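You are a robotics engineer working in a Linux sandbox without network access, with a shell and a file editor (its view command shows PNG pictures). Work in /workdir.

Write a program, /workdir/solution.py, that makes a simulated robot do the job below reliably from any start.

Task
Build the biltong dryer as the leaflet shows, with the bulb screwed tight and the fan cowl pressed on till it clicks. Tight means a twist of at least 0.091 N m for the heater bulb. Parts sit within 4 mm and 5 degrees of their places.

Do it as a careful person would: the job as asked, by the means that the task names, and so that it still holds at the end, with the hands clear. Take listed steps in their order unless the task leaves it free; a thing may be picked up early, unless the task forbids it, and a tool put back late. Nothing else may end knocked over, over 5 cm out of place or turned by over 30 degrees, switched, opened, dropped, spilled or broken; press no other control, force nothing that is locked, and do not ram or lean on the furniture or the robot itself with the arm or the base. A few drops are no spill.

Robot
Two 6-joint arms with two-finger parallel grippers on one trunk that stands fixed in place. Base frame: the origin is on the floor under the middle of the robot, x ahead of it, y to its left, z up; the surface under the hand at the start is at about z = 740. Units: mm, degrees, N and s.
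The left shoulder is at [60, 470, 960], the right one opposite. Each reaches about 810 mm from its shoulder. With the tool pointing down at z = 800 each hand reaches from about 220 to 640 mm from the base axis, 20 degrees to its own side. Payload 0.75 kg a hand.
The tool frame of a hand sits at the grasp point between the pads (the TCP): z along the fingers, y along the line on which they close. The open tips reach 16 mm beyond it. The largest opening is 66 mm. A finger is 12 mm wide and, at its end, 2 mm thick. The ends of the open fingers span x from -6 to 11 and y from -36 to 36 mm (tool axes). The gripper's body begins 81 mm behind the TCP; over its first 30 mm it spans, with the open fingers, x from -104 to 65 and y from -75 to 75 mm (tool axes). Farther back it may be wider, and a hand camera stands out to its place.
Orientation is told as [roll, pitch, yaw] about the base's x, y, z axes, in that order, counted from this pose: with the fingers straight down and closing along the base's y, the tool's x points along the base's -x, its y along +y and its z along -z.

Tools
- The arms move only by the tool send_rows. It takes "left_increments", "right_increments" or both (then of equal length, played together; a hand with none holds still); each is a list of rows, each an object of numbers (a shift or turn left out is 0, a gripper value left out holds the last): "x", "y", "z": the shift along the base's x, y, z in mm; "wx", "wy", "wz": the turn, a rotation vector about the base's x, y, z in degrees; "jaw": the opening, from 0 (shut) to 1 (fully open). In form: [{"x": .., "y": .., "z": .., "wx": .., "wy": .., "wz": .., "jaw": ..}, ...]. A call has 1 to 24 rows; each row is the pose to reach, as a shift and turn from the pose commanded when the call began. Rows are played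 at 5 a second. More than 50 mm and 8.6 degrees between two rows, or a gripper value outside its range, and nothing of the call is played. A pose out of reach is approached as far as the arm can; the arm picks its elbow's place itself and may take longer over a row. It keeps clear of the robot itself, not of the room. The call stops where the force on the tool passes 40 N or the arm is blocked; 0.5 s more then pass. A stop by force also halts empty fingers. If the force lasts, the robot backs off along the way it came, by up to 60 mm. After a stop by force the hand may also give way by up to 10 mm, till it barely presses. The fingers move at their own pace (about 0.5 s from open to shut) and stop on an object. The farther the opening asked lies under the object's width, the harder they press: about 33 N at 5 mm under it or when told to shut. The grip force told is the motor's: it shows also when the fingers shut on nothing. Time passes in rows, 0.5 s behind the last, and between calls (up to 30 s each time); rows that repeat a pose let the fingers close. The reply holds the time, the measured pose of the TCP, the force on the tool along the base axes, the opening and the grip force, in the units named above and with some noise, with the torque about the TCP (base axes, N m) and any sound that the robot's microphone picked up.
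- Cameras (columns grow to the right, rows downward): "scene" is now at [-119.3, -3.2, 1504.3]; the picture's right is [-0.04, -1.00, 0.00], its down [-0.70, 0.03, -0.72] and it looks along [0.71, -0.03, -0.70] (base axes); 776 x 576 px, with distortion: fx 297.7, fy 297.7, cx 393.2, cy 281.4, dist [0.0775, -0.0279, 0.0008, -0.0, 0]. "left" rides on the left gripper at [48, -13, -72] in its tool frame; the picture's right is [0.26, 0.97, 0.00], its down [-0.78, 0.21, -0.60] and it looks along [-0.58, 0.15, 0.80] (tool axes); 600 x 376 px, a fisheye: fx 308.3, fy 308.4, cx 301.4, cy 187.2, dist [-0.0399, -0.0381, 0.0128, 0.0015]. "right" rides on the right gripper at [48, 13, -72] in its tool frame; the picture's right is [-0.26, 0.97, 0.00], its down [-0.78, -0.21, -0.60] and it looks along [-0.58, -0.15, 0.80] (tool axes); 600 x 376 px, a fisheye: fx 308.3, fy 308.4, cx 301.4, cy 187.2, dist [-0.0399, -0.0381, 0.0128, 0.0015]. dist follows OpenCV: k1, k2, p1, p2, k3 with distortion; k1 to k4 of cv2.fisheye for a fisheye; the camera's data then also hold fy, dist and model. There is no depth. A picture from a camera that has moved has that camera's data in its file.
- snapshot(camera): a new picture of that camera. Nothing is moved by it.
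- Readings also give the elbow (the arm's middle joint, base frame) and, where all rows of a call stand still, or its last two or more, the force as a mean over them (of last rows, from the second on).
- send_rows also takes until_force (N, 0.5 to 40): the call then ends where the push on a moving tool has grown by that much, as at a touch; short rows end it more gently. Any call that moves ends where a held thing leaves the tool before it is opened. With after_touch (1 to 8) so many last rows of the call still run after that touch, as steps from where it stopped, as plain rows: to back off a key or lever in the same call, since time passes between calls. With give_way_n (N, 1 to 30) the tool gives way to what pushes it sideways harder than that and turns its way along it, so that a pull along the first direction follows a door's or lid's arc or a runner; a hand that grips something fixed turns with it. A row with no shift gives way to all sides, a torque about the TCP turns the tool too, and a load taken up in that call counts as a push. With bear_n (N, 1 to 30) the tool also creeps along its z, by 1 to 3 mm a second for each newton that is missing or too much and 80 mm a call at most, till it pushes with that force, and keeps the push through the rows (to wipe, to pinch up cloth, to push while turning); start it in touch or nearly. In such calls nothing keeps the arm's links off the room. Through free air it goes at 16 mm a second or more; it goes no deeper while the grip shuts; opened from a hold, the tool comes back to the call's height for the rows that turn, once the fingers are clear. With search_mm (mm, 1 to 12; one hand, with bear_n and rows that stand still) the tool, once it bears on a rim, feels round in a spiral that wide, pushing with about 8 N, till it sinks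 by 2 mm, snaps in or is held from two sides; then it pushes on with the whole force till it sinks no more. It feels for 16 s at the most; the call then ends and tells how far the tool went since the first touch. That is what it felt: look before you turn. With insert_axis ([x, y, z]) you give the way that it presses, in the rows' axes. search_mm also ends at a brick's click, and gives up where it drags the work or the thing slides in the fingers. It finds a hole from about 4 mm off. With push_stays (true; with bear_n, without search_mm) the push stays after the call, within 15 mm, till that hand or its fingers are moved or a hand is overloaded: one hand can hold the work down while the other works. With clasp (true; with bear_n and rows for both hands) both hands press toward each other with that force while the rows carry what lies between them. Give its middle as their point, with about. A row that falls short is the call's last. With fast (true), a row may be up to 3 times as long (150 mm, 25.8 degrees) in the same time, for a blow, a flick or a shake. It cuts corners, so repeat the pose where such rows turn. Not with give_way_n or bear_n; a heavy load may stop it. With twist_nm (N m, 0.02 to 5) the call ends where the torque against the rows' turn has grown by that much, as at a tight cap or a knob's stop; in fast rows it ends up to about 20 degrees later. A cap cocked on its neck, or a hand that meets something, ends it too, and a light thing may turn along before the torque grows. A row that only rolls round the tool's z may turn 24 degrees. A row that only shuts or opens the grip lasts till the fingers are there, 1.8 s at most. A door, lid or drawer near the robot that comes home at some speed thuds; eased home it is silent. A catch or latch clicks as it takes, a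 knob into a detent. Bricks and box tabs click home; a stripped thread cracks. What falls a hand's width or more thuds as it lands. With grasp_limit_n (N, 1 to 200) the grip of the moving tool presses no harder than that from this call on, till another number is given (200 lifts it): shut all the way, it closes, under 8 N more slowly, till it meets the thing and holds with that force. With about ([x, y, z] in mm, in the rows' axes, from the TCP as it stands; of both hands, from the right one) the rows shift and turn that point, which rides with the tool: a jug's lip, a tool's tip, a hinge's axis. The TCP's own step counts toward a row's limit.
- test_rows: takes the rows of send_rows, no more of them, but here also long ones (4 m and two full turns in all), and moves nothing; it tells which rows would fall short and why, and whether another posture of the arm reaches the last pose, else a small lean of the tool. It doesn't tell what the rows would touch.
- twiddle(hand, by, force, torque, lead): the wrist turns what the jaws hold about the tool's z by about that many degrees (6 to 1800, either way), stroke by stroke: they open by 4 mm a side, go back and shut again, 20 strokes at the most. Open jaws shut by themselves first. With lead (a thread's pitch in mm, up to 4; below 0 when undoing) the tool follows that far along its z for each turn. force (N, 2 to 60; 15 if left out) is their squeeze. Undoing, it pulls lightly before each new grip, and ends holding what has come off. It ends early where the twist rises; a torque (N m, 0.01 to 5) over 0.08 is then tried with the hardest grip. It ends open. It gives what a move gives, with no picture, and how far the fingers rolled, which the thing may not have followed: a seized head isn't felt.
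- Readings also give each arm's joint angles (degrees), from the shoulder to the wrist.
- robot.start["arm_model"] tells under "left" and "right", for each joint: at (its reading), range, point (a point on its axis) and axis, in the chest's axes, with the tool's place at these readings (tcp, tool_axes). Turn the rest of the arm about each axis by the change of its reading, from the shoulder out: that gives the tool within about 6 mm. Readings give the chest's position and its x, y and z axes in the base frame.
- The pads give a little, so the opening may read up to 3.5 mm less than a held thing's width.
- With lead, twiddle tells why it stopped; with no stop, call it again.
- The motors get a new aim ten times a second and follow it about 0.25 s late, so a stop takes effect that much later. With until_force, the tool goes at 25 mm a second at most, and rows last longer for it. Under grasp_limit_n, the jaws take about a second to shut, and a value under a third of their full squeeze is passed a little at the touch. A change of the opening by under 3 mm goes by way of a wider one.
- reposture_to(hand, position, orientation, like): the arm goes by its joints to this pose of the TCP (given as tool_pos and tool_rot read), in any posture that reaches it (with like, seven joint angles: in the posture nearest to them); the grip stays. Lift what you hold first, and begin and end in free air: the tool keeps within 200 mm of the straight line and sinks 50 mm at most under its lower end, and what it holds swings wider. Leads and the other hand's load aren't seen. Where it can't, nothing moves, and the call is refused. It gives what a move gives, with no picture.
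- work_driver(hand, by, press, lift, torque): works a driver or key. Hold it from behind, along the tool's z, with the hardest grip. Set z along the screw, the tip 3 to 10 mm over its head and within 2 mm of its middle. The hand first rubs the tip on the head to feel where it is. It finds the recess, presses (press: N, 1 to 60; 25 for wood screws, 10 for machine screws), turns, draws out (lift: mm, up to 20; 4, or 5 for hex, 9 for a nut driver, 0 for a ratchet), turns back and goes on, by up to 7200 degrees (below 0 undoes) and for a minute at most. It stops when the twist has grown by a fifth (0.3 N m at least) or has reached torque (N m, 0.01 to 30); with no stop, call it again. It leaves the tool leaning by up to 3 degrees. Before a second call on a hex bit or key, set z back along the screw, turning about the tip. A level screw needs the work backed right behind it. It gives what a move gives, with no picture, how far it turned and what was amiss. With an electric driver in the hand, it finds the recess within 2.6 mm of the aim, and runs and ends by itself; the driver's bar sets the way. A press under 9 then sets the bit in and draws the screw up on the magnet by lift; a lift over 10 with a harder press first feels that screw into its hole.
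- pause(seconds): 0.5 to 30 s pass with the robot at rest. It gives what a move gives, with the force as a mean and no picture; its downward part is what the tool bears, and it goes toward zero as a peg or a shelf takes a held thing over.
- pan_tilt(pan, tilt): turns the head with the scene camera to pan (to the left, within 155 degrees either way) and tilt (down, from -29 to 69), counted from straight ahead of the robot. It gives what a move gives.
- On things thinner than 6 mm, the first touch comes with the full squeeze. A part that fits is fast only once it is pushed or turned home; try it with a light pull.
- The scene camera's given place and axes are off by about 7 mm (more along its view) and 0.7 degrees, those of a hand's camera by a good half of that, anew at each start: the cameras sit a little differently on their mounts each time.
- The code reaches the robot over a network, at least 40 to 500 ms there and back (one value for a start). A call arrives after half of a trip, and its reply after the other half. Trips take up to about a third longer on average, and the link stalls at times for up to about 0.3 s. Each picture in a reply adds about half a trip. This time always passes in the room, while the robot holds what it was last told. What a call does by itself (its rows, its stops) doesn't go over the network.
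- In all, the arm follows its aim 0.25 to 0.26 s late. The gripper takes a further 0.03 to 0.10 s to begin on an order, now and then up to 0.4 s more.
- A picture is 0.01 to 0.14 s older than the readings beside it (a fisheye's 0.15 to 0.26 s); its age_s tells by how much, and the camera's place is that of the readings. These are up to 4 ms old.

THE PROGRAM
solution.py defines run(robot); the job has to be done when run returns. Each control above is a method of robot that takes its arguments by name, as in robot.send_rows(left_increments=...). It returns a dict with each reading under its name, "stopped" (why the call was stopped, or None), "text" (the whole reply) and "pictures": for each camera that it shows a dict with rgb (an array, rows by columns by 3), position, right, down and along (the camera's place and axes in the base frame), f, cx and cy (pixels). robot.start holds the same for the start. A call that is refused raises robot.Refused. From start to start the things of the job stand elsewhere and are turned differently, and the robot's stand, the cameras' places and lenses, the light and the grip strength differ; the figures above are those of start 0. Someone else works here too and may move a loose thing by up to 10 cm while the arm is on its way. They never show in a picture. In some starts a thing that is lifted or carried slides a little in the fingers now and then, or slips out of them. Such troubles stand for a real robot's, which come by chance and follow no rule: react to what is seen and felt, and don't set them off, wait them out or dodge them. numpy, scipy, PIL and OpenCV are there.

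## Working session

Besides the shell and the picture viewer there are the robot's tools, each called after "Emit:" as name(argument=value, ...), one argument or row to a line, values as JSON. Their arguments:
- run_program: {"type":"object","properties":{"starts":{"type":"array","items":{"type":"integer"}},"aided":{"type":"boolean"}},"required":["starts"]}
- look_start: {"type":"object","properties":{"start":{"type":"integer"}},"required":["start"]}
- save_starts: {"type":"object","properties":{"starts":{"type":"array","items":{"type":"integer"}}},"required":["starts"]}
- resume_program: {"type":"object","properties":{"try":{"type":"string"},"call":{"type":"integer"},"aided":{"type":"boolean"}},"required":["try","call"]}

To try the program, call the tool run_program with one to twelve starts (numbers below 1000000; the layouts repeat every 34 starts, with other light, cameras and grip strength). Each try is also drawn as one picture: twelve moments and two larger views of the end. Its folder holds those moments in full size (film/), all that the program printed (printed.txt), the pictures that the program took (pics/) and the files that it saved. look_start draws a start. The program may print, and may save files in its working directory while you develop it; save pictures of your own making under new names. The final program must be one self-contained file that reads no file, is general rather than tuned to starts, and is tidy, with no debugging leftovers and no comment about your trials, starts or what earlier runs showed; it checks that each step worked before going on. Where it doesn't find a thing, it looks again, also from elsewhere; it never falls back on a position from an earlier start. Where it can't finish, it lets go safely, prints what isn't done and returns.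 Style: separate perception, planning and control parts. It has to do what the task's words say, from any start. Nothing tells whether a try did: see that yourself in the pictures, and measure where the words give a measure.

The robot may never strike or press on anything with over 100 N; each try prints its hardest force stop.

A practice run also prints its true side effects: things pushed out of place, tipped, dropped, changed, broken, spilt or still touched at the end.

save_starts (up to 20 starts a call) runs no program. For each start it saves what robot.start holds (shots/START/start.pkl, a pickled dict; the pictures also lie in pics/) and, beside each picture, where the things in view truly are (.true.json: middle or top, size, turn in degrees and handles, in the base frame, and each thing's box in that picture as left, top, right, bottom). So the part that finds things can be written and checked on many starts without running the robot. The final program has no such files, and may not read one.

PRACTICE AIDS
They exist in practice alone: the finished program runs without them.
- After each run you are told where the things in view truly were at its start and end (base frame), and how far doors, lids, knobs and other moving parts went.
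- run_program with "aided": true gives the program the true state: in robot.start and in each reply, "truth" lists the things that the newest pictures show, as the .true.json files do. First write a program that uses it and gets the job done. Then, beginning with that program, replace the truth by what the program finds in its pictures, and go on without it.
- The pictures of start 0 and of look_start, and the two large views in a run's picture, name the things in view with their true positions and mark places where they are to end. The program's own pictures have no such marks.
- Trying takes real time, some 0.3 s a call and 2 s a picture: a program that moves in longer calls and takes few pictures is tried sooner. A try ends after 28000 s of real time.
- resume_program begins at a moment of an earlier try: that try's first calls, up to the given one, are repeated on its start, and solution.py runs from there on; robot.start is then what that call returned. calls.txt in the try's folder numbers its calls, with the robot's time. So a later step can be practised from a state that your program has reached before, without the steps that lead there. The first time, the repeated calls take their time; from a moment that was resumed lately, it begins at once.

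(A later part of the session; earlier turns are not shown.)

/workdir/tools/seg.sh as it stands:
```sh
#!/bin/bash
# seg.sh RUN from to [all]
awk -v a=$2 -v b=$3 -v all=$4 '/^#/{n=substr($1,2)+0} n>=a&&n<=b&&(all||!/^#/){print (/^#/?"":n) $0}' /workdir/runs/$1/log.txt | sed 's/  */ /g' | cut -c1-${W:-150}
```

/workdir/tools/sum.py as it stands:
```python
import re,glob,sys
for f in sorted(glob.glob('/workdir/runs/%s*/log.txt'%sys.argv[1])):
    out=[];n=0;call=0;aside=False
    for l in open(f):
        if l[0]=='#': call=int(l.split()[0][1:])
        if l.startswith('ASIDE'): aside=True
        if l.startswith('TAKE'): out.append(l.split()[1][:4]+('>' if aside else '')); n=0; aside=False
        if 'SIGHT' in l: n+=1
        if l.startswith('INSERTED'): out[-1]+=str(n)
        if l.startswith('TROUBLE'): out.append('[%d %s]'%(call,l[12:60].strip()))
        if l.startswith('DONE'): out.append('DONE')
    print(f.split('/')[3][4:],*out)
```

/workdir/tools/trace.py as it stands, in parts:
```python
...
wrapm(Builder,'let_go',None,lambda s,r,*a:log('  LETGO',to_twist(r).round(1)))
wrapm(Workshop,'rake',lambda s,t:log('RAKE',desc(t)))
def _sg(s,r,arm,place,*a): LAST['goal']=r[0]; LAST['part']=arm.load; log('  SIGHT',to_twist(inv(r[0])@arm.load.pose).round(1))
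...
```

Emit:
run_program(
  starts=[136,137,139,140,141,142,143,145,146,147,163,164],
  aided=true,
)

```text
start 136: the program ran to its end; ended at 2783 s after 1110 calls; force stops 0; side effects: none; picture: runs/046_start136/film.png
truly, at the start (base frame, mm): dryer base middle [495.0, 11.0, 765.0], turned -88.0 degrees; corner post middle [585.0, -200.0, 845.0], turned -90.0 degrees; corner post middle [585.0, -260.0, 845.0], turned -90.0 degrees; corner post middle [585.0, -320.0, 845.0], turned -90.0 degrees; corner post middle [585.0, -380.0, 845.0], turned -90.0 degrees; notched pane middle [649.0, 240.0, 837.0], turned -80.0 degrees; mesh panel middle [571.0, 226.0, 837.0], turned -80.0 degrees; notched pane middle [689.0, 247.0, 837.0], turned -80.0 degrees; mesh panel middle [610.0, 233.0, 837.0], turned -80.0 degrees; hanging rod middle [648.0, -123.0, 745.0], turned 85.0 degrees; hanging rod middle [524.0, -183.0, 745.0], turned 92.0 degrees; hanging rod middle [368.0, -274.0, 745.0], turned 105.0 degrees; bulb shield middle [416.0, -459.0, 773.0], turned -170.0 degrees; drip dish middle [335.0, -81.0, 749.0], turned -174.0 degrees; drip dish middle [331.0, -333.0, 749.0], turned -14.0 degrees; dryer lid middle [387.0, 274.0, 754.0], turned -95.0 degrees
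truly, at the end (base frame, mm): dryer base middle [366.0, 31.0, 765.0], turned -96.0 degrees; corner post middle [412.0, -64.0, 843.0], turned -96.0 degrees; corner post middle [303.0, -53.0, 843.0], turned -96.0 degrees; corner post middle [321.0, 126.0, 843.0], turned -96.0 degrees; corner post middle [429.0, 115.0, 843.0], turned -96.0 degrees; notched pane middle [649.0, 240.0, 837.0], turned -80.0 degrees; mesh panel middle [490.0, 193.0, 773.0], turned -89.0 degrees; notched pane middle [689.0, 247.0, 837.0], turned -80.0 degrees; mesh panel middle [375.0, 120.0, 855.0], turned -6.0 degrees; hanging rod middle [648.0, -123.0, 745.0], turned 85.0 degrees; hanging rod middle [524.0, -183.0, 745.0], turned 92.0 degrees; hanging rod middle [368.0, -274.0, 745.0], turned 105.0 degrees; bulb shield middle [366.0, 32.0, 805.0], turned -71.0 degrees; drip dish middle [371.0, 84.0, 777.0], turned 84.0 degrees; drip dish middle [360.0, -22.0, 777.0], turned 84.0 degrees; dryer lid middle [387.0, 274.0, 754.0], turned -95.0 degrees
Trouble: the mesh panel doesn't go in
Trouble: the mesh panel isn't where it was
Trouble: the mesh panel is nowhere to be seen
Trouble: the mesh panel is nowhere to be seen
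Trouble: the mesh panel is nowhere to be seen
Trouble: the mesh panel is nowhere to be seen
Trouble: the mesh panel is nowhere to be seen
Trouble: the mesh panel is nowhere to be seen
Stopped, as the mesh panel is nowhere to be seen. Not done: 1 x mesh panel, 2 x notched pane, 3 x rod, 1 x lid, 1 x fan, 1 x cowl, the cowl's click

start 137: the program ran to its end; ended at 1999 s after 889 calls; force stops 0; side effects: none; picture: runs/046_start137/film.png
truly, at the start (base frame, mm): dryer base middle [681.0, 255.0, 765.0], turned 139.0 degrees; corner post middle [522.0, -3.0, 845.0], turned -85.0 degrees; corner post middle [527.0, -63.0, 845.0], turned -85.0 degrees; corner post middle [532.0, -123.0, 845.0], turned -85.0 degrees; corner post middle [537.0, -182.0, 845.0], turned -85.0 degrees; notched pane middle [578.0, 529.0, 837.0], turned -70.0 degrees; mesh panel middle [503.0, 501.0, 837.0], turned -70.0 degrees; notched pane middle [616.0, 542.0, 837.0], turned -70.0 degrees; mesh panel middle [540.0, 515.0, 837.0], turned -70.0 degrees; hanging rod middle [563.0, -249.0, 745.0], turned 8.0 degrees; hanging rod middle [385.0, 115.0, 745.0], turned -64.0 degrees; hanging rod middle [441.0, 9.0, 762.0], turned -91.0 degrees; bulb shield middle [483.0, -320.0, 773.0], turned 105.0 degrees; drip dish middle [420.0, 196.0, 749.0], turned -41.0 degrees; drip dish middle [295.0, -85.0, 749.0], turned -13.0 degrees; dryer lid middle [349.0, 385.0, 754.0], turned -99.0 degrees
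truly, at the end (base frame, mm): dryer base middle [352.0, 155.0, 765.0], turned -152.0 degrees; corner post middle [406.0, 246.0, 843.0], turned -63.0 degrees; corner post middle [457.0, 148.0, 843.0], turned -63.0 degrees; corner post middle [247.0, 163.0, 843.0], turned -62.0 degrees; corner post middle [298.0, 65.0, 843.0], turned -62.0 degrees; notched pane middle [378.0, 107.0, 855.0], turned -152.0 degrees; mesh panel middle [272.0, 115.0, 855.0], turned -62.0 degrees; mesh panel middle [431.0, 197.0, 855.0], turned -62.0 degrees; bulb shield middle [353.0, 156.0, 805.0], turned 118.0 degrees; drip dish middle [305.0, 130.0, 777.0], turned -153.0 degrees; drip dish middle [399.0, 180.0, 777.0], turned -152.0 degrees; dryer lid middle [352.0, 156.0, 944.0], turned -152.0 degrees; dryer fan middle [351.0, 156.0, 959.0], turned 27.0 degrees; fan cowl middle [352.0, 156.0, 962.0], turned -62.0 degrees; panel stand middle [566.0, 524.0, 762.0], turned -70.0 degrees
The dryer is built.

start 139: the program ran to its end; ended at 2150 s after 1001 calls; force stops 0; side effects: none; picture: runs/046_start139/film.png
truly, at the start (base frame, mm): dryer base middle [526.0, 78.0, 765.0], turned 9.0 degrees; corner post middle [589.0, -113.0, 845.0], turned -92.0 degrees; corner post middle [587.0, -173.0, 845.0], turned -92.0 degrees; corner post middle [585.0, -233.0, 845.0], turned -92.0 degrees; corner post middle [583.0, -293.0, 845.0], turned -92.0 degrees; notched pane middle [643.0, 326.0, 837.0], turned -79.0 degrees; mesh panel middle [564.0, 310.0, 837.0], turned -79.0 degrees; notched pane middle [682.0, 334.0, 837.0], turned -79.0 degrees; mesh panel middle [603.0, 318.0, 837.0], turned -79.0 degrees; hanging rod middle [335.0, -188.0, 763.0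], turned 119.0 degrees; hanging rod middle [669.0, -259.0, 745.0], turned -106.0 degrees; hanging rod middle [501.0, -147.0, 761.0], turned 89.0 degrees; bulb shield middle [563.0, -389.0, 773.0], turned -81.0 degrees; drip dish middle [368.0, -434.0, 749.0], turned -97.0 degrees; drip dish middle [314.0, -184.0, 749.0], turned 13.0 degrees; dryer lid middle [370.0, 335.0, 754.0], turned -85.0 degrees
truly, at the end (base frame, mm): dryer base middle [346.0, 71.0, 765.0], turned 89.0 degrees; corner post middle [399.0, -20.0, 843.0], turned -91.0 degrees; corner post middle [289.0, -18.0, 843.0], turned -91.0 degrees; corner post middle [293.0, 163.0, 843.0], turned -91.0 degrees; mesh panel middle [347.0, 162.0, 855.0], turned -1.0 degrees; notched pane middle [291.0, 73.0, 855.0], turned -91.0 degrees; mesh panel middle [344.0, -19.0, 855.0], turned -1.0 degrees; bulb shield middle [345.0, 72.0, 805.0], turned -53.0 degrees; drip dish middle [347.0, 125.0, 777.0], turned -91.0 degrees; drip dish middle [346.0, 18.0, 777.0], turned 89.0 degrees; dryer lid middle [346.0, 72.0, 944.0], turned -91.0 degrees; dryer fan middle [346.0, 72.0, 959.0], turned 179.0 degrees; fan cowl middle [346.0, 72.0, 962.0], turned -91.0 degrees; rod rest middle [464.0, -201.0, 753.0], turned -91.0 degrees
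Trouble: the fingers missed the rod
The dryer is built.

start 140: the program ran to its end; ended at 1916 s after 854 calls; force stops 0; side effects: none; picture: runs/046_start140/film.png
truly, at the start (base frame, mm): dryer base middle [541.0, 18.0, 765.0], turned 4.0 degrees; corner post middle [569.0, -190.0, 845.0], turned -99.0 degrees; corner post middle [559.0, -249.0, 845.0], turned -99.0 degrees; corner post middle [550.0, -308.0, 845.0], turned -99.0 degrees; corner post middle [540.0, -367.0, 845.0], turned -99.0 degrees; notched pane middle [535.0, 323.0, 837.0], turned -96.0 degrees; mesh panel middle [456.0, 332.0, 837.0], turned -96.0 degrees; notched pane middle [575.0, 318.0, 837.0], turned -96.0 degrees; mesh panel middle [495.0, 327.0, 837.0], turned -96.0 degrees; hanging rod middle [328.0, -230.0, 745.0], turned -75.0 degrees; hanging rod middle [641.0, -200.0, 745.0], turned 94.0 degrees; hanging rod middle [323.0, -373.0, 763.0], turned 92.0 degrees; bulb shield middle [289.0, -510.0, 773.0], turned 177.0 degrees; drip dish middle [320.0, 88.0, 749.0], turned -66.0 degrees; drip dish middle [302.0, -349.0, 749.0], turned -3.0 degrees; dryer lid middle [330.0, 311.0, 754.0], turned -91.0 degrees
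truly, at the end (base frame, mm): dryer base middle [366.0, 92.0, 765.0], turned -5.0 degrees; corner post middle [272.0, 44.0, 843.0], turned -94.0 degrees; corner post middle [281.0, 154.0, 843.0], turned -95.0 degrees; corner post middle [451.0, 29.0, 843.0], turned -95.0 degrees; corner post middle [460.0, 139.0, 843.0], turned -95.0 degrees; notched pane middle [363.0, 37.0, 855.0], turned 176.0 degrees; mesh panel middle [456.0, 85.0, 855.0], turned -95.0 degrees; notched pane middle [371.0, 147.0, 855.0], turned -5.0 degrees; mesh panel middle [277.0, 100.0, 855.0], turned -94.0 degrees; bulb shield middle [367.0, 93.0, 805.0], turned -173.0 degrees; drip dish middle [420.0, 88.0, 777.0], turned -5.0 degrees; drip dish middle [312.0, 95.0, 777.0], turned -4.0 degrees; dryer lid middle [366.0, 92.0, 943.0], turned 175.0 degrees; dryer fan middle [367.0, 92.0, 958.0], turned 175.0 degrees; fan cowl middle [366.0, 92.0, 962.0], turned -4.0 degrees; panel stand middle [515.0, 325.0, 762.0], turned -96.0 degrees
The dryer is built.

start 141: the program ran to its end; ended at 1861 s after 863 calls; force stops 0; side effects: none; picture: runs/046_start141/film.png
truly, at the start (base frame, mm): dryer base middle [654.0, 195.0, 765.0], turned 175.0 degrees; corner post middle [551.0, -85.0, 845.0], turned -78.0 degrees; corner post middle [563.0, -144.0, 845.0], turned -78.0 degrees; corner post middle [576.0, -202.0, 845.0], turned -78.0 degrees; corner post middle [589.0, -261.0, 845.0], turned -78.0 degrees; notched pane middle [565.0, 411.0, 837.0], turned -66.0 degrees; mesh panel middle [492.0, 379.0, 837.0], turned -66.0 degrees; notched pane middle [602.0, 427.0, 837.0], turned -66.0 degrees; mesh panel middle [528.0, 395.0, 837.0], turned -66.0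 degrees; hanging rod middle [404.0, 133.0, 745.0], turned 148.0 degrees; hanging rod middle [422.0, 22.0, 745.0], turned -133.0 degrees; hanging rod middle [239.0, -384.0, 745.0], turned 99.0 degrees; bulb shield middle [386.0, -298.0, 773.0], turned 4.0 degrees; drip dish middle [526.0, 5.0, 749.0], turned 71.0 degrees; drip dish middle [491.0, -364.0, 749.0], turned 15.0 degrees; dryer lid middle [326.0, 400.0, 754.0], turned -98.0 degrees
truly, at the end (base frame, mm): dryer base middle [363.0, 145.0, 765.0], turned 174.0 degrees; corner post middle [457.0, 190.0, 843.0], turned -96.0 degrees; corner post middle [279.0, 209.0, 843.0], turned -6.0 degrees; corner post middle [446.0, 81.0, 843.0], turned -96.0 degrees; corner post middle [267.0, 99.0, 843.0], turned -6.0 degrees; notched pane middle [369.0, 199.0, 855.0], turned 174.0 degrees; mesh panel middle [273.0, 154.0, 855.0], turned -96.0 degrees; notched pane middle [357.0, 90.0, 855.0], turned -6.0 degrees; mesh panel middle [452.0, 135.0, 855.0], turned -96.0 degrees; bulb shield middle [362.0, 144.0, 805.0], turned 13.0 degrees; drip dish middle [417.0, 140.0, 777.0], turned -7.0 degrees; drip dish middle [308.0, 149.0, 777.0], turned -6.0 degrees; dryer lid middle [362.0, 144.0, 943.0], turned 174.0 degrees; dryer fan middle [362.0, 144.0, 958.0], turned 174.0 degrees; fan cowl middle [362.0, 144.0, 962.0], turned -6.0 degrees; panel stand middle [547.0, 403.0, 762.0], turned -66.0 degrees
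Trouble: the rod isn't where it was
Trouble: the right arm was stopped on its way
The dryer is built.

start 142: the program ran to its end; ended at 1857 s after 798 calls; force stops 0; side effects: none; picture: runs/046_start142/film.png
truly, at the start (base frame, mm): dryer base middle [433.0, 130.0, 765.0], turned -89.0 degrees; corner post middle [564.0, -95.0, 845.0], turned -78.0 degrees; corner post middle [577.0, -154.0, 845.0], turned -78.0 degrees; corner post middle [589.0, -213.0, 845.0], turned -78.0 degrees; corner post middle [602.0, -271.0, 845.0], turned -78.0 degrees; notched pane middle [528.0, 417.0, 837.0], turned -83.0 degrees; mesh panel middle [448.0, 407.0, 837.0], turned -83.0 degrees; notched pane middle [567.0, 422.0, 837.0], turned -83.0 degrees; mesh panel middle [488.0, 412.0, 837.0], turned -83.0 degrees; hanging rod middle [306.0, -278.0, 745.0], turned 69.0 degrees; hanging rod middle [256.0, -73.0, 763.0], turned 125.0 degrees; hanging rod middle [596.0, 137.0, 745.0], turned -158.0 degrees; bulb shield middle [507.0, -434.0, 773.0], turned 170.0 degrees; drip dish middle [252.0, -85.0, 749.0], turned -12.0 degrees; drip dish middle [292.0, -195.0, 749.0], turned 0.0 degrees; dryer lid middle [321.0, 421.0, 754.0], turned -87.0 degrees
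truly, at the end (base frame, mm): dryer base middle [332.0, 78.0, 765.0], turned -92.0 degrees; corner post middle [281.0, 170.0, 843.0], turned -2.0 degrees; corner post middle [274.0, -10.0, 843.0], turned -92.0 degrees; corner post middle [383.0, -14.0, 843.0], turned -2.0 degrees; notched pane middle [278.0, 80.0, 855.0], turned -92.0 degrees; mesh panel middle [328.0, -12.0, 855.0], turned 178.0 degrees; mesh panel middle [336.0, 168.0, 855.0], turned 178.0 degrees; bulb shield middle [332.0, 79.0, 805.0], turned -87.0 degrees; drip dish middle [333.0, 133.0, 777.0], turned 88.0 degrees; drip dish middle [329.0, 23.0, 777.0], turned 88.0 degrees; dryer lid middle [332.0, 77.0, 944.0], turned -93.0 degrees; dryer fan middle [331.0, 77.0, 958.0], turned -93.0 degrees; fan cowl middle [332.0, 77.0, 962.0], turned 177.0 degrees; panel stand middle [508.0, 414.0, 762.0], turned -83.0 degrees
The dryer is built.

start 143: the program ran to its end; ended at 2727 s after 1288 calls; force stops 0; side effects: none; picture: runs/046_start143/film.png
truly, at the start (base frame, mm): dryer base middle [470.0, 150.0, 765.0], turned -90.0 degrees; corner post middle [618.0, -44.0, 845.0], turned -79.0 degrees; corner post middle [629.0, -103.0, 845.0], turned -79.0 degrees; corner post middle [640.0, -162.0, 845.0], turned -79.0 degrees; corner post middle [652.0, -221.0, 845.0], turned -79.0 degrees; notched pane middle [562.0, 480.0, 837.0], turned -89.0 degrees; mesh panel middle [482.0, 479.0, 837.0], turned -89.0 degrees; notched pane middle [602.0, 480.0, 837.0], turned -89.0 degrees; mesh panel middle [522.0, 479.0, 837.0], turned -89.0 degrees; hanging rod middle [649.0, 76.0, 745.0], turned -32.0 degrees; hanging rod middle [381.0, -79.0, 752.0], turned 155.0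 degrees; hanging rod middle [364.0, -345.0, 745.0], turned -148.0 degrees; bulb shield middle [556.0, -353.0, 773.0], turned -28.0 degrees; drip dish middle [319.0, 24.0, 749.0], turned -63.0 degrees; drip dish middle [319.0, -209.0, 749.0], turned -47.0 degrees; dryer lid middle [350.0, 428.0, 754.0], turned -88.0 degrees
truly, at the end (base frame, mm): dryer base middle [393.0, 106.0, 765.0], turned -11.0 degrees; corner post middle [492.0, 143.0, 843.0], turned -11.0 degrees; corner post middle [316.0, 178.0, 843.0], turned -11.0 degrees; corner post middle [471.0, 35.0, 843.0], turned -11.0 degrees; corner post middle [294.0, 70.0, 843.0], turned -11.0 degrees; notched pane middle [382.0, 53.0, 855.0], turned 169.0 degrees; mesh panel middle [482.0, 90.0, 855.0], turned -101.0 degrees; notched pane middle [404.0, 160.0, 855.0], turned 169.0 degrees; mesh panel middle [305.0, 124.0, 855.0], turned -101.0 degrees; bulb shield middle [393.0, 108.0, 805.0], turned 51.0 degrees; drip dish middle [447.0, 94.0, 777.0], turned -11.0 degrees; drip dish middle [341.0, 116.0, 777.0], turned 169.0 degrees; dryer lid middle [393.0, 106.0, 943.0], turned 169.0 degrees; dryer fan middle [393.0, 106.0, 958.0], turned -102.0 degrees; fan cowl middle [393.0, 106.0, 962.0], turned -101.0 degrees; panel stand middle [555.0, 480.0, 762.0], turned -89.0 degrees
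Trouble: the base isn't where it was left
Trouble: the base doesn't follow the hand
Trouble: the base doesn't follow the hand
Trouble: the base doesn't follow the hand
Trouble: the base isn't where it was
Trouble: the base doesn't follow the hand
Trouble: the base doesn't get to where it is slid
The dryer is built.

start 145: the program ran to its end; ended at 3218 s after 1389 calls; force stops 0; side effects: none; picture: runs/046_start145/film.png
truly, at the start (base frame, mm): dryer base middle [588.0, 162.0, 765.0], turned -98.0 degrees; corner post middle [647.0, -118.0, 845.0], turned -82.0 degrees; corner post middle [655.0, -178.0, 845.0], turned -82.0 degrees; corner post middle [664.0, -237.0, 845.0], turned -82.0 degrees; corner post middle [672.0, -297.0, 845.0], turned -82.0 degrees; notched pane middle [588.0, 433.0, 837.0], turned -96.0 degrees; mesh panel middle [508.0, 441.0, 837.0], turned -96.0 degrees; notched pane middle [628.0, 429.0, 837.0], turned -96.0 degrees; mesh panel middle [548.0, 437.0, 837.0], turned -96.0 degrees; hanging rod middle [335.0, -74.0, 745.0], turned -159.0 degrees; hanging rod middle [497.0, -78.0, 762.0], turned -72.0 degrees; hanging rod middle [442.0, -387.0, 745.0], turned -156.0 degrees; bulb shield middle [317.0, -22.0, 773.0], turned 16.0 degrees; drip dish middle [404.0, 129.0, 749.0], turned 4.0 degrees; drip dish middle [324.0, -150.0, 749.0], turned -14.0 degrees; dryer lid middle [359.0, 358.0, 754.0], turned -89.0 degrees
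truly, at the end (base frame, mm): dryer base middle [344.0, 89.0, 765.0], turned -79.0 degrees; corner post middle [415.0, 12.0, 843.0], turned -79.0 degrees; corner post middle [308.0, -10.0, 843.0], turned -79.0 degrees; corner post middle [272.0, 167.0, 843.0], turned 11.0 degrees; mesh panel middle [361.0, 1.0, 855.0], turned -169.0 degrees; notched pane middle [289.0, 79.0, 855.0], turned -79.0 degrees; bulb shield middle [343.0, 89.0, 805.0], turned -4.0 degrees; drip dish middle [333.0, 142.0, 777.0], turned -79.0 degrees; drip dish middle [353.0, 37.0, 777.0], turned 101.0 degrees; dryer lid middle [345.0, 89.0, 944.0], turned -79.0 degrees; dryer fan middle [344.0, 89.0, 959.0], turned 101.0 degrees; fan cowl middle [345.0, 89.0, 962.0], turned -169.0 degrees; panel stand middle [573.0, 434.0, 762.0], turned -96.0 degrees
Trouble: the base isn't where it was
Trouble: the base slipped out of the fingers
Trouble: the base slipped out of the fingers
Trouble: the base slipped out of the fingers
Trouble: the base isn't where it was left
Trouble: the mesh panel doesn't go in
The dryer is built.

start 146: the program ran to its end; ended at 1926 s after 846 calls; force stops 0; side effects: none; picture: runs/046_start146/film.png
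truly, at the start (base frame, mm): dryer base middle [526.0, 104.0, 765.0], turned -3.0 degrees; corner post middle [644.0, -91.0, 845.0], turned -85.0 degrees; corner post middle [650.0, -151.0, 845.0], turned -85.0 degrees; corner post middle [655.0, -210.0, 845.0], turned -85.0 degrees; corner post middle [660.0, -270.0, 845.0], turned -85.0 degrees; notched pane middle [644.0, 372.0, 837.0], turned -65.0 degrees; mesh panel middle [572.0, 338.0, 837.0], turned -65.0 degrees; notched pane middle [680.0, 389.0, 837.0], turned -65.0 degrees; mesh panel middle [608.0, 355.0, 837.0], turned -65.0 degrees; hanging rod middle [316.0, -111.0, 761.0], turned 112.0 degrees; hanging rod middle [376.0, -448.0, 745.0], turned 127.0 degrees; hanging rod middle [399.0, -276.0, 745.0], turned 85.0 degrees; bulb shield middle [470.0, -459.0, 773.0], turned -165.0 degrees; drip dish middle [331.0, -137.0, 749.0], turned -1.0 degrees; drip dish middle [331.0, -286.0, 749.0], turned 16.0 degrees; dryer lid middle [356.0, 333.0, 754.0], turned -84.0 degrees
truly, at the end (base frame, mm): dryer base middle [398.0, 93.0, 765.0], turned -4.0 degrees; corner post middle [485.0, 32.0, 843.0], turned -93.0 degrees; corner post middle [312.0, 154.0, 843.0], turned -4.0 degrees; corner post middle [305.0, 44.0, 843.0], turned -4.0 degrees; notched pane middle [403.0, 148.0, 855.0], turned -4.0 degrees; notched pane middle [396.0, 38.0, 855.0], turned -4.0 degrees; mesh panel middle [309.0, 100.0, 855.0], turned -94.0 degrees; bulb shield middle [399.0, 93.0, 805.0], turned -79.0 degrees; drip dish middle [453.0, 90.0, 777.0], turned -3.0 degrees; drip dish middle [344.0, 98.0, 777.0], turned -3.0 degrees; dryer lid middle [399.0, 93.0, 944.0], turned 176.0 degrees; dryer fan middle [399.0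, 92.0, 959.0], turned -3.0 degrees; fan cowl middle [399.0, 93.0, 962.0], turned -94.0 degrees; rod rest middle [487.0, -219.0, 753.0], turned -106.0 degrees
The dryer is built.

start 147: the program ran to its end; ended at 847 s after 406 calls; force stops 0; side effects: none; picture: runs/046_start147/film.png
truly, at the start (base frame, mm): dryer base middle [439.0, 161.0, 765.0], turned -91.0 degrees; corner post middle [529.0, -38.0, 845.0], turned -91.0 degrees; corner post middle [528.0, -98.0, 845.0], turned -91.0 degrees; corner post middle [527.0, -158.0, 845.0], turned -91.0 degrees; corner post middle [526.0, -218.0, 845.0], turned -91.0 degrees; notched pane middle [640.0, 386.0, 837.0], turned -77.0 degrees; mesh panel middle [562.0, 367.0, 837.0], turned -77.0 degrees; notched pane middle [679.0, 395.0, 837.0], turned -77.0 degrees; mesh panel middle [601.0, 376.0, 837.0], turned -77.0 degrees; hanging rod middle [591.0, 58.0, 745.0], turned -138.0 degrees; hanging rod middle [335.0, -158.0, 745.0], turned 88.0 degrees; hanging rod middle [643.0, -195.0, 745.0], turned 84.0 degrees; bulb shield middle [303.0, -309.0, 773.0], turned -87.0 degrees; drip dish middle [277.0, 47.0, 749.0], turned -95.0 degrees; drip dish middle [254.0, -183.0, 749.0], turned 15.0 degrees; dryer lid middle [336.0, 438.0, 754.0], turned -85.0 degrees
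truly, at the end (base frame, mm): dryer base middle [362.0, 164.0, 765.0], turned -7.0 degrees; corner post middle [529.0, -38.0, 845.0], turned -91.0 degrees; corner post middle [528.0, -98.0, 845.0], turned -91.0 degrees; corner post middle [527.0, -158.0, 845.0], turned -91.0 degrees; corner post middle [526.0, -218.0, 845.0], turned -91.0 degrees; notched pane middle [640.0, 386.0, 837.0], turned -77.0 degrees; mesh panel middle [562.0, 367.0, 837.0], turned -77.0 degrees; notched pane middle [679.0, 395.0, 837.0], turned -77.0 degrees; mesh panel middle [601.0, 376.0, 837.0], turned -77.0 degrees; hanging rod middle [591.0, 58.0, 745.0], turned -138.0 degrees; hanging rod middle [335.0, -158.0, 745.0], turned 88.0 degrees; hanging rod middle [643.0, -195.0, 745.0], turned 84.0 degrees; bulb shield middle [361.0, 165.0, 805.0], turned -90.0 degrees; drip dish middle [309.0, 172.0, 777.0], turned 173.0 degrees; drip dish middle [415.0, 158.0, 777.0], turned -8.0 degrees; dryer lid middle [336.0, 438.0, 754.0], turned -85.0 degrees
Trouble: the base doesn't follow the hand
EXC TypeError('<lambda>() takes 2 positional arguments but 4 were given')

start 163: the program ran to its end; ended at 1894 s after 872 calls; force stops 0; side effects: none; picture: runs/046_start163/film.png
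truly, at the start (base frame, mm): dryer base middle [505.0, 110.0, 765.0], turned 166.0 degrees; corner post middle [527.0, -83.0, 845.0], turned -85.0 degrees; corner post middle [533.0, -143.0, 845.0], turned -85.0 degrees; corner post middle [539.0, -202.0, 845.0], turned -85.0 degrees; corner post middle [544.0, -262.0, 845.0], turned -85.0 degrees; notched pane middle [575.0, 381.0, 837.0], turned -75.0 degrees; mesh panel middle [498.0, 361.0, 837.0], turned -75.0 degrees; notched pane middle [614.0, 391.0, 837.0], turned -75.0 degrees; mesh panel middle [537.0, 371.0, 837.0], turned -75.0 degrees; hanging rod middle [392.0, -237.0, 751.0], turned 51.0 degrees; hanging rod middle [224.0, -48.0, 745.0], turned 99.0 degrees; hanging rod middle [279.0, -115.0, 763.0], turned -95.0 degrees; bulb shield middle [274.0, -370.0, 773.0], turned 152.0 degrees; drip dish middle [260.0, 34.0, 749.0], turned 99.0 degrees; drip dish middle [263.0, -126.0, 749.0], turned 2.0 degrees; dryer lid middle [315.0, 378.0, 754.0], turned 101.0 degrees
truly, at the end (base frame, mm): dryer base middle [363.0, 158.0, 765.0], turned 172.0 degrees; corner post middle [460.0, 201.0, 843.0], turned -98.0 degrees; corner post middle [267.0, 117.0, 843.0], turned -8.0 degrees; corner post middle [282.0, 225.0, 843.0], turned -99.0 degrees; corner post middle [445.0, 92.0, 843.0], turned -98.0 degrees; notched pane middle [371.0, 213.0, 855.0], turned 172.0 degrees; mesh panel middle [275.0, 171.0, 855.0], turned -98.0 degrees; notched pane middle [356.0, 104.0, 855.0], turned -8.0 degrees; mesh panel middle [453.0, 146.0, 855.0], turned -98.0 degrees; bulb shield middle [363.0, 159.0, 805.0], turned 144.0 degrees; drip dish middle [310.0, 165.0, 777.0], turned 172.0 degrees; drip dish middle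 [418.0, 152.0, 777.0], turned -8.0 degrees; dryer lid middle [365.0, 159.0, 944.0], turned 171.0 degrees; dryer fan middle [365.0, 160.0, 959.0], turned 81.0 degrees; fan cowl middle [365.0, 159.0, 962.0], turned 171.0 degrees; panel stand middle [564.0, 379.0, 762.0], turned -75.0 degrees
Trouble: the fingers missed the rod
The dryer is built.

start 164: the program ran to its end; ended at 1309 s after 549 calls; force stops 0; side effects: none; picture: runs/046_start164/film.png
truly, at the start (base frame, mm): dryer base middle [431.0, 53.0, 765.0], turned -2.0 degrees; corner post middle [526.0, -217.0, 845.0], turned -90.0 degrees; corner post middle [526.0, -277.0, 845.0], turned -90.0 degrees; corner post middle [526.0, -337.0, 845.0], turned -90.0 degrees; corner post middle [526.0, -397.0, 845.0], turned -90.0 degrees; notched pane middle [620.0, 270.0, 837.0], turned -114.0 degrees; mesh panel middle [546.0, 302.0, 837.0], turned -114.0 degrees; notched pane middle [656.0, 254.0, 837.0], turned -114.0 degrees; mesh panel middle [583.0, 286.0, 837.0], turned -114.0 degrees; hanging rod middle [322.0, -215.0, 749.0], turned -117.0 degrees; hanging rod middle [595.0, -74.0, 745.0], turned 160.0 degrees; hanging rod middle [618.0, -258.0, 745.0], turned -116.0 degrees; bulb shield middle [386.0, -439.0, 773.0], turned -151.0 degrees; drip dish middle [293.0, -164.0, 749.0], turned -92.0 degrees; drip dish middle [283.0, -300.0, 749.0], turned 82.0 degrees; dryer lid middle [350.0, 305.0, 754.0], turned -86.0 degrees
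truly, at the end (base frame, mm): dryer base middle [360.0, 82.0, 765.0], turned 2.0 degrees; corner post middle [272.0, 24.0, 843.0], turned 2.0 degrees; corner post middle [269.0, 134.0, 843.0], turned -88.0 degrees; corner post middle [452.0, 30.0, 843.0], turned -88.0 degrees; corner post middle [448.0, 139.0, 843.0], turned -88.0 degrees; notched pane middle [362.0, 27.0, 855.0], turned -178.0 degrees; mesh panel middle [451.0, 85.0, 855.0], turned -88.0 degrees; notched pane middle [677.0, 244.0, 837.0], turned -113.0 degrees; mesh panel middle [270.0, 79.0, 855.0], turned 92.0 degrees; hanging rod middle [323.0, -216.0, 745.0], turned -114.0 degrees; hanging rod middle [595.0, -74.0, 745.0], turned 160.0 degrees; hanging rod middle [618.0, -258.0, 745.0], turned -116.0 degrees; bulb shield middle [360.0, 82.0, 805.0], turned -134.0 degrees; drip dish middle [306.0, 80.0, 777.0], turned -178.0 degrees; drip dish middle [414.0, 83.0, 777.0], turned 2.0 degrees; dryer lid middle [350.0, 305.0, 754.0], turned -86.0 degrees
Trouble: the notched pane isn't where it was
Trouble: no grip takes the notched pane to its place
Trouble: no grip takes the notched pane to its place
Trouble: no grip takes the notched pane to its place
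Trouble: no grip takes the notched pane to its place
Trouble: no grip takes the notched pane to its place
Trouble: no grip takes the notched pane to its place
Stopped, as no grip takes the notched pane to its place. Not done: 1 x notched pane, 3 x rod, 1 x lid, 1 x fan, 1 x cowl, the cowl's click
```

```bash
cd /workdir; sed -i "s/wrapm(Workshop,'rake',lambda s,t:/wrapm(Workshop,'rake',lambda s,t,*a:/" tools/trace.py; grep -n "CHECKPOINT\|TROUBLE" runs/046_start136/log.txt | cut -c1-150 | head -40; cat tools/sg.sh
```

```text
40:CHECKPOINT 39 survey
134:CHECKPOINT 102 base
191:CHECKPOINT 128 bulb
307:CHECKPOINT 212 tight
370:CHECKPOINT 244 dish
433:CHECKPOINT 276 dish
488:CHECKPOINT 299 shield
560:CHECKPOINT 334 post
632:CHECKPOINT 364 post
710:CHECKPOINT 400 post
859:CHECKPOINT 454 post
946:CHECKPOINT 488 mesh panel
1133:TROUBLE the mesh panel doesn't go in
1293:TROUBLE the mesh panel doesn't go in
1456:TROUBLE the mesh panel doesn't go in
1478:TROUBLE the mesh panel didn't stay where it was put
1486:TROUBLE the mesh panel isn't where it was
1556:TROUBLE the mesh panel is nowhere to be seen
1625:TROUBLE the mesh panel is nowhere to be seen
1692:TROUBLE the mesh panel is nowhere to be seen
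1755:TROUBLE the mesh panel is nowhere to be seen
1779:TROUBLE the right hand has no place to look from
1829:TROUBLE the mesh panel is nowhere to be seen
1897:TROUBLE the mesh panel is nowhere to be seen
1898:TROUBLE the mesh panel is nowhere to be seen
#!/bin/bash
W=${W:-170} /workdir/tools/seg.sh "$@" | grep -v -E "find_in_hand|settled"
```

```bash
cd /workdir; python tools/sum.py 046 | cut -c1-330; python tools/rods.py 046 | cut -c1-250
```

```text
start136 cowl> dish> base base bulb2 dish3 dish3 shie2 post3 post3 post3 post8 mesh3 mesh [558 mesh panel doesn't go in] [622 mesh panel doesn't go in] [689 mesh panel doesn't go in] [705 mesh panel didn't stay where it was put] mesh [710 mesh panel isn't where it was] [778 mesh panel is nowhere to be seen] [845 mesh panel is no
start137 cowl> dish> rod> base base bulb2 dish3 dish3 shie2 post3 post3 post3 post4 mesh3 mesh3 notc4 notc6 rod3 rod3 rod3 lid3 fan> fan4 cowl3 DONE
start139 cowl> base base base base base base base bulb2 rod> dish3 dish9 shie2 post3 post3 post3 post3 mesh3 mesh3 notc4 notc3 rod3 [724 fingers missed the rod] rod3 rod> rod3 lid3 fan4 cowl3 DONE
start140 dish> base bulb2 dish3 rod> dish3 shie2 post3 post3 post3 post3 mesh3 mesh3 notc3 notc3 rod3 rod3 rod3 lid3 fan4 cowl3 DONE
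start141 rod> [40 rod isn't where it was] rod> rod> base base bulb2 dish3 dish6 shie2 post3 post3 post3 post3 mesh3 mesh3 notc3 notc3 rod3 rod3 rod [684 right arm was stopped on its way] rod3 lid3 fan4 cowl3 DONE
start142 cowl> base bulb2 dish3 rod> dish3 shie2 post3 post3 post3 post3 mesh3 mesh3 notc3 notc3 rod3 rod3 rod3 lid3 fan4 cowl3 DONE
start143 cowl> dish> bulb> base base [118 base isn't where it was left] rod> base base [172 base doesn't follow the hand] base base base base [235 base doesn't follow the hand] base base [272 base doesn't follow the hand] base [290 base isn't where it was] base [310 base doesn't follow the hand] base base base base base base bas
start145 cowl> dish> shie> bulb> base [113 base isn't where it was] base [133 base slipped out of the fingers] lid> base [174 base slipped out of the fingers] base [203 base slipped out of the fingers] base base base base base [284 base isn't where it was left] base base base base base base base base base base bulb2 dish3 dish3 
start146 base base bulb2 dish3 rod> dish3 shie2 post3 post3 post3 post3 mesh3 mesh3 notc3 notc3 rod3 rod3 rod3 lid3 fan4 cowl3 DONE
start147 cowl> base base base [92 base doesn't follow the hand] base base base base bulb2 dish3 dish9 shie2
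start163 cowl> base bulb> bulb2 dish3 rod> dish3 shie2 post3 post3 post3 post3 mesh3 mesh3 notc3 notc3 rod3 [649 fingers missed the rod] rod3 rod3 lid3 fan4 cowl3 DONE
start164 cowl> base bulb2 dish3 dish3 shie2 post3 post3 post3 post3 mesh3 mesh3 notc3 notc [518 notched pane isn't where it was] [537 rip takes the notched pane to its place] [539 rip takes the notched pane to its place] [541 rip takes the notched pane to its place] [543 rip takes the notched pane to its place] [545 rip takes th
tart136 LETGO [] | end 
tart137 LETGO ['0.8', '-0.1', '-0.5'] | rod b+2 | rod b+1 c+1 | rod a+1 b+2 c+2 | lid L+2 a+0 b+2 c+1 | end L+1 a+0 b+2 c+1 
tart139 LETGO ['0.3', '-0.2'] | rod a-1 b+0 | rod a-2 b-1 c-1 | lid L+0 a-2 b+0 c-1 | end L+0 a-2 b+0 c-1 
tart140 LETGO ['-0.2', '-0.2', '0.2'] | rod a-1 | rod a+0 c-1 | rod a-1 b-1 c-1 | lid L+0 a-2 b-2 c-2 | end L+1 a-2 b-2 c-2 
tart141 LETGO ['0.4', '0.5', '0.7'] | rod b+0 | rod b+0 c+0 | rod a+1 b+0 c+0 | lid L+0 a+1 b+1 c+0 | end L-1 a+1 b+1 c+1 
tart142 LETGO ['0.4', '0.', '-0.2'] | rod c+0 | rod a+0 c-1 | rod a-1 b-1 c-1 | lid L-1 a-1 b-1 c-2 | end L+0 a-1 b-1 c-2 
tart143 LETGO ['0.6', '-0.', '-0.'] | rod c+0 | rod b+0 c+0 | rod a-1 b+0 c+0 | lid L+2 a-1 b-1 c-1 | end L+0 a-1 b-1 c-1 
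tart145 LETGO ['0.1', '-0.2', '0.7'] | rod a+0 | rod a+1 b+0 | rod a+0 b+0 c+0 | lid L+0 a+1 b+1 c+0 | end L+0 a+2 b+2 c+1 
tart146 LETGO ['0.1', '-0.2', '-0.2'] | rod c+1 | rod b+0 c+3 | rod a+1 b+0 c+3 | lid L+1 a+0 b+0 c+3 | end L+0 a+0 b+0 c+2 
tart147 LETGO [] | end 
tart163 LETGO ['-0.6', '-0.3'] | rod b+4 c+2 | rod a+0 b+4 c+2 | lid L+2 a+0 b+3 c+2 | end L+1 a+0 b+4 c+2 
tart164 LETGO [] | end 
```

```bash
cd /workdir; W=150 tools/sg.sh 046_start136 488 560 | head -90; echo ......;  W=170 tools/sg.sh 046_start136 686 712 all | head -50
```

```text
488 relate mesh :0.72(60)/0.88(28) base:0.87(26)/0.76(42) post:0.90(59)/0.82(138) post:0.65(180)/0.53(172) post:0.78(41)/0.62(38) post:0.00(0)/0.53(13
488 find_seated mesh :0.72(60)/0.88(28) (0.4 -0.4 0.8 0 0.1 0.2)
488 LETGO [ 0.1 -0.3 0.8 0. 0.1 0.2]
488CHECK mesh panel [ 0.3 -0.4 0.8 0. 0.1 0.2]
488CHECKPOINT 488 mesh panel
488TAKE mesh panel [569.7 226.4 836. ] yaw -80.0 lean 0.1 [] left tilt 52 roll 0
492 refine mesh :0.56(103) (0.8 -0.5 0.2 0.3 -0.3 0.2)
503 relate mesh :0.86(81)/0.89(127) base:0.00(0)/0.85(50) post:0.81(28)/0.91(100) post:0.00(0)/0.58(103) post:0.00(0)/0.55(7) post:0.00(0)/0.56(139) m
503 SIGHT [ 0.9 -0.2 189.6 -0.2 0.1 0. ]
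509 relate mesh :0.79(81)/0.91(122)/0.91(141) base:0.00(0)/0.86(45)/0.90(58) post:0.38(4)/0.87(98)/0.89(42) post:0.00(0)/0.58(98)/0.92(137) post:0.00(
509 SIGHT [-10.8 13.1 178.5 0.2 0.1 -9.3]
509 post_top post:0.00(0)/0.54(91)/0.93(136) (0.1 0 0 0 0.1 0.9)
509 post_top post:0.00(0)/0.52(92)/0.93(136) (0.1 0 0 0 0.1 1)
509 post_top post:0.18(7)/0.53(129)/0.74(134) (-0.2 0.1 0 -0.1 -0.1 0.8)
509 post_top post:0.18(7)/0.53(129)/0.74(134) (-0.2 0.1 0 -0.1 -0.1 0.8)
509 SPAN [110.6 0.9]
513 CARRIED [ 0.1 0.1 115. -0.1 -0. 0.1] dq [ 0. 0.2 -0.4 0. 0.3 -0.1]
515 relate mesh :0.82(81)/0.80(100) base:0.20(1)/0.94(58) post:0.78(56)/0.70(16) post:0.67(8)/0.84(115) post:0.00(0)/0.71(69) post:0.43(3)/0.72(150) m
515 SIGHT [ 0.3 -0.5 113. -0.2 -0. -0. ]
515 post_top post:0.64(7)/0.84(115) (0 0 0 0 0.1 -0.2)
515 post_top post:0.69(9)/0.84(115) (0 0 0 0 0 -0.6)
515 post_top post:0.30(6)/0.71(150) (0 0.1 0 0.1 -0.1 -0.9)
515 post_top post:0.30(6)/0.69(150) (0 0.1 0 0 -0.1 -0.9)
515 SPAN [110.1 0.6]
523 relate mesh :0.87(81)/0.89(107)/0.87(126) base:0.00(0)/0.90(57)/0.85(50) post:0.76(21)/0.91(42)/0.88(98) post:0.00(0)/0.86(137)/0.59(102) post:0.0
523 SIGHT [ -1.2 -0.3 190.5 0.7 0.2 0. ]
529 relate mesh :0.75(81)/0.94(122)/0.94(141) base:0.00(0)/0.90(45)/0.84(57) post:0.00(0)/0.89(98)/0.91(41) post:0.00(0)/0.57(95)/0.89(137) post:0.00(
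529 SIGHT [-12.4 12.9 178.7 0.2 -0. -9.7]
529 post_top post:0.00(0)/0.60(90)/0.90(136) (0.1 0 0 0 0.1 1)
529 post_top post:0.00(0)/0.55(94)/0.90(136) (0.1 0 0 0.1 0.1 0.9)
529 post_top post:0.21(10)/0.53(129)/0.70(136) (-0.2 0.1 0 0 0 0.1)
529 post_top post:0.21(10)/0.52(130)/0.71(136) (-0.2 0.1 0 0 0 0.2)
529 SPAN [110.3 0.5]
533 CARRIED [ 0.8 -0.5 118.1 -0.1 0.1 -0. ] dq [ 0.1 -0.2 -0.2 0. 0.3 -0.3]
535 relate mesh :0.86(80)/0.83(102) base:0.00(0)/0.92(58) post:0.87(51)/0.81(17) post:0.67(8)/0.88(116) post:0.00(0)/0.65(53) post:0.40(6)/0.69(133) m
535 SIGHT [ 0.8 -0.7 116.4 -0.3 0.1 -0.3]
535 post_top post:0.56(5)/0.87(117) (0 0 0 0.1 0 -0.6)
535 post_top post:0.56(5)/0.87(117) (0 0 0 0.1 0 -0.6)
535 post_top post:0.36(7)/0.70(133) (0 0 0 0 0 -0.4)
535 post_top post:0.36(7)/0.70(133) (0 0 0 0 0 -0.4)
535 SPAN [110.4 0.3]
543 relate mesh :0.85(82)/0.83(121)/0.87(123) base:0.00(0)/0.94(58)/0.92(49) post:0.76(21)/0.89(43)/0.80(99) post:0.00(0)/0.92(138)/0.50(101) post:0.0
543 SIGHT [ -1.3 -0.2 186.5 0. 0.5 -0.3]
549 relate mesh :0.78(82)/0.91(120)/0.91(141) base:0.00(0)/0.84(45)/0.89(57) post:0.20(1)/0.82(97)/0.87(43) post:0.00(0)/0.48(91)/0.86(136) post:0.00(
549 SIGHT [-11.2 12. 177.2 -0.1 -0.2 -9.6]
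549 post_top post:0.00(0)/0.53(95)/0.87(137) (0 0 0 0 0.1 0.8)
549 post_top post:0.00(0)/0.51(95)/0.87(137) (0 0 0 0 0.2 0.7)
549 post_top post:0.29(10)/0.52(122)/0.71(150) (-0.2 0.1 0 0 0 -1)
549 post_top post:0.29(10)/0.50(125)/0.71(150) (-0.2 0 0 0 0 -1)
549 SPAN [110. 0.7]
553 CARRIED [ 0.6 0. 117.1 0. 0.1 -0.3] dq [ 0.1 -0.3 0.2 -0. -0.1 -0.1]
555 relate mesh :0.87(78)/0.87(102) base:0.00(0)/0.92(58) post:0.85(51)/0.81(17) post:0.64(7)/0.85(117) post:0.00(0)/0.70(62) post:0.40(6)/0.67(142) m
555 SIGHT [ 0.6 -0.5 115. -0.3 0.3 -0.3]
555 post_top post:0.60(6)/0.83(117) (0 -0.1 0 0 -0.1 -0.4)
555 post_top post:0.60(6)/0.83(117) (0 -0.1 0 0 -0.1 -0.5)
555 post_top post:0.45(7)/0.67(149) (0 0 0 0 0 -0.6)
555 post_top post:0.45(7)/0.67(149) (0 0 0 0 0 -0.6)
555 SPAN [110. -0.1]
558TROUBLE the mesh panel doesn't go in
......
#686 snapshot cpu0.0 {'camera': 'left'}
686 relate mesh :0.84(77)/0.90(101) base:0.00(0)/0.81(48) post:0.82(36)/0.86(61) post:0.00(0)/0.57(111) post:0.00(0)/0.00(0) post:0.53(15)/0.57(88) mesh :0.71(10)/0.20(1)
686 SIGHT [ 0.9 1.7 115.6 -0. 0. -0.7]
686 post_top post:0.00(0)/0.60(114) (0 0 0 0 -0.1 0)
686 post_top post:0.00(0)/0.60(114) (0 0 0 0 -0.1 0)
686 post_top post:0.45(16)/0.59(88) (0 0 0 -0.1 0 0.9)
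686 post_top post:0.50(16)/0.59(88) (0 0 0 0 0 0.8)
686 SPAN [110.2 -0.6]
#687 send l 21 cpu0.7 t1673.8 [338.0, -76.2, 946.7] F [1.7, -12.9, 9.8] gap 3.5 
#688 send l 16 cpu0.1 t1677.7 [339.4, -71.3, 1065.9] F [0.2, 3.3, -8.9] gap 3.1 
#689 send l 15 cpu0.0 t1681.4 [339.9, -70.4, 1118.6] F [-4.8, 16.3, -8.2] gap 3.1 
689TROUBLE the mesh panel doesn't go in
#690 send r 14 cpu0.0 t1684.8 [343.7, -358.9, 1074.7] F [11.6, 3.8, 5.0] gap 65.3 
#691 send r 13 cpu0.0 t1688.1 [298.4, -442.0, 1075.8] F [0.1, -0.4, -0.2] gap 65.3 
#692 repo r 0 cpu0.0 t1688.9 [298.5, -441.7, 1075.9] F [-3.7, -1.4, -2.4] gap 65.3 
#693 send l 23 cpu2.3 t1696.4 [465.5, 310.8, 1060.2] F [-16.3, 11.9, -7.2] gap 3.1 
#694 send l 23 cpu0.0 t1701.7 [395.7, 225.1, 984.9] F [-18.0, 7.1, -3.1] gap 3.1 
#695 send l 22 cpu0.0 t1706.7 [559.8, 229.0, 947.9] F [-1.3, -0.5, -3.0] gap 3.1 
#696 snapshot cpu0.0 {'camera': 'left'}
696 put_down mesh :0.82(80) (-1.5 0.3 0.5 0 -1 0.3)
#697 send l 3 cpu0.1 t1708.2 [560.9, 227.1, 952.0] F [12.7, -1.9, 1.7] gap 3.1 
#698 send l 3 cpu0.0 t1709.5 [560.1, 228.2, 950.6] F [-1.2, 1.2, -2.8] gap 3.1 
#699 send l 13 cpu0.0 t1712.7 [564.8, 227.3, 923.1] F [9.9, 0.9, 12.5] gap 3.1 
#700 send l 11 cpu0.0 t1715.6 [565.2, 226.0, 922.7] F [3.8, 1.8, 17.1] gap 3.4 
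#701 send l 2 cpu0.0 t1716.7 [565.0, 225.6, 923.0] F [15.3, -1.3, 0.4] gap 3.1 
#702 send l 2 cpu0.0 t1717.9 [564.4, 225.6, 922.5] F [14.1, -1.9, -0.8] gap 11.5 
#703 send l 14 cpu0.0 t1721.4 [554.2, 278.8, 946.9] F [0.5, 0.7, -3.8] gap 11.5 
#704 send l 2 cpu0.0 t1722.8 [554.4, 278.8, 947.3] F [-5.6, -0.3, -2.6] gap 65.9 
#705 snapshot cpu0.0 {'camera': 'left'}
705 refine mesh :0.15(106) (-6.8 1.4 0 0 -0.3 -2.8)
705TROUBLE the mesh panel didn't stay where it was put
#706 send l 23 cpu0.1 t1728.3 [304.5, 445.9, 1073.9] F [-0.7, -0.5, -2.5] gap 65.9 
#707 repo l 0 cpu0.0 t1729.3 [304.5, 446.2, 1074.0] F [2.0, -1.3, 0.8] gap 65.9 
707TAKE mesh panel [570.5 225.9 836.2] yaw 100.2 lean 0.5 [] left tilt 52 roll 0
#708 send l 16 cpu0.7 t1734.0 [390.4, 369.5, 1084.0] F [-12.9, 0.4, -9.3] gap 65.9 
#709 send l 16 cpu0.0 t1737.8 [552.0, 273.8, 941.1] F [-15.4, 1.9, -2.8] gap 65.9 
#710 snapshot cpu0.0 {'camera': 'left'}
710 refine mesh :0.07(51) (2.2 0.9 -0.1 0 0 1.3)
710TROUBLE the mesh panel isn't where it was
#711 repo r 0 cpu0.0 t1738.9 [299.7, -441.0, 1077.1] F [-0.4, 0.0, -0.5] gap 65.3 
#712 send l 13 cpu0.1 t1742.2 [414.7, 330.6, 1048.3] F [15.9, -3.6, 3.7] gap 65.9 
```

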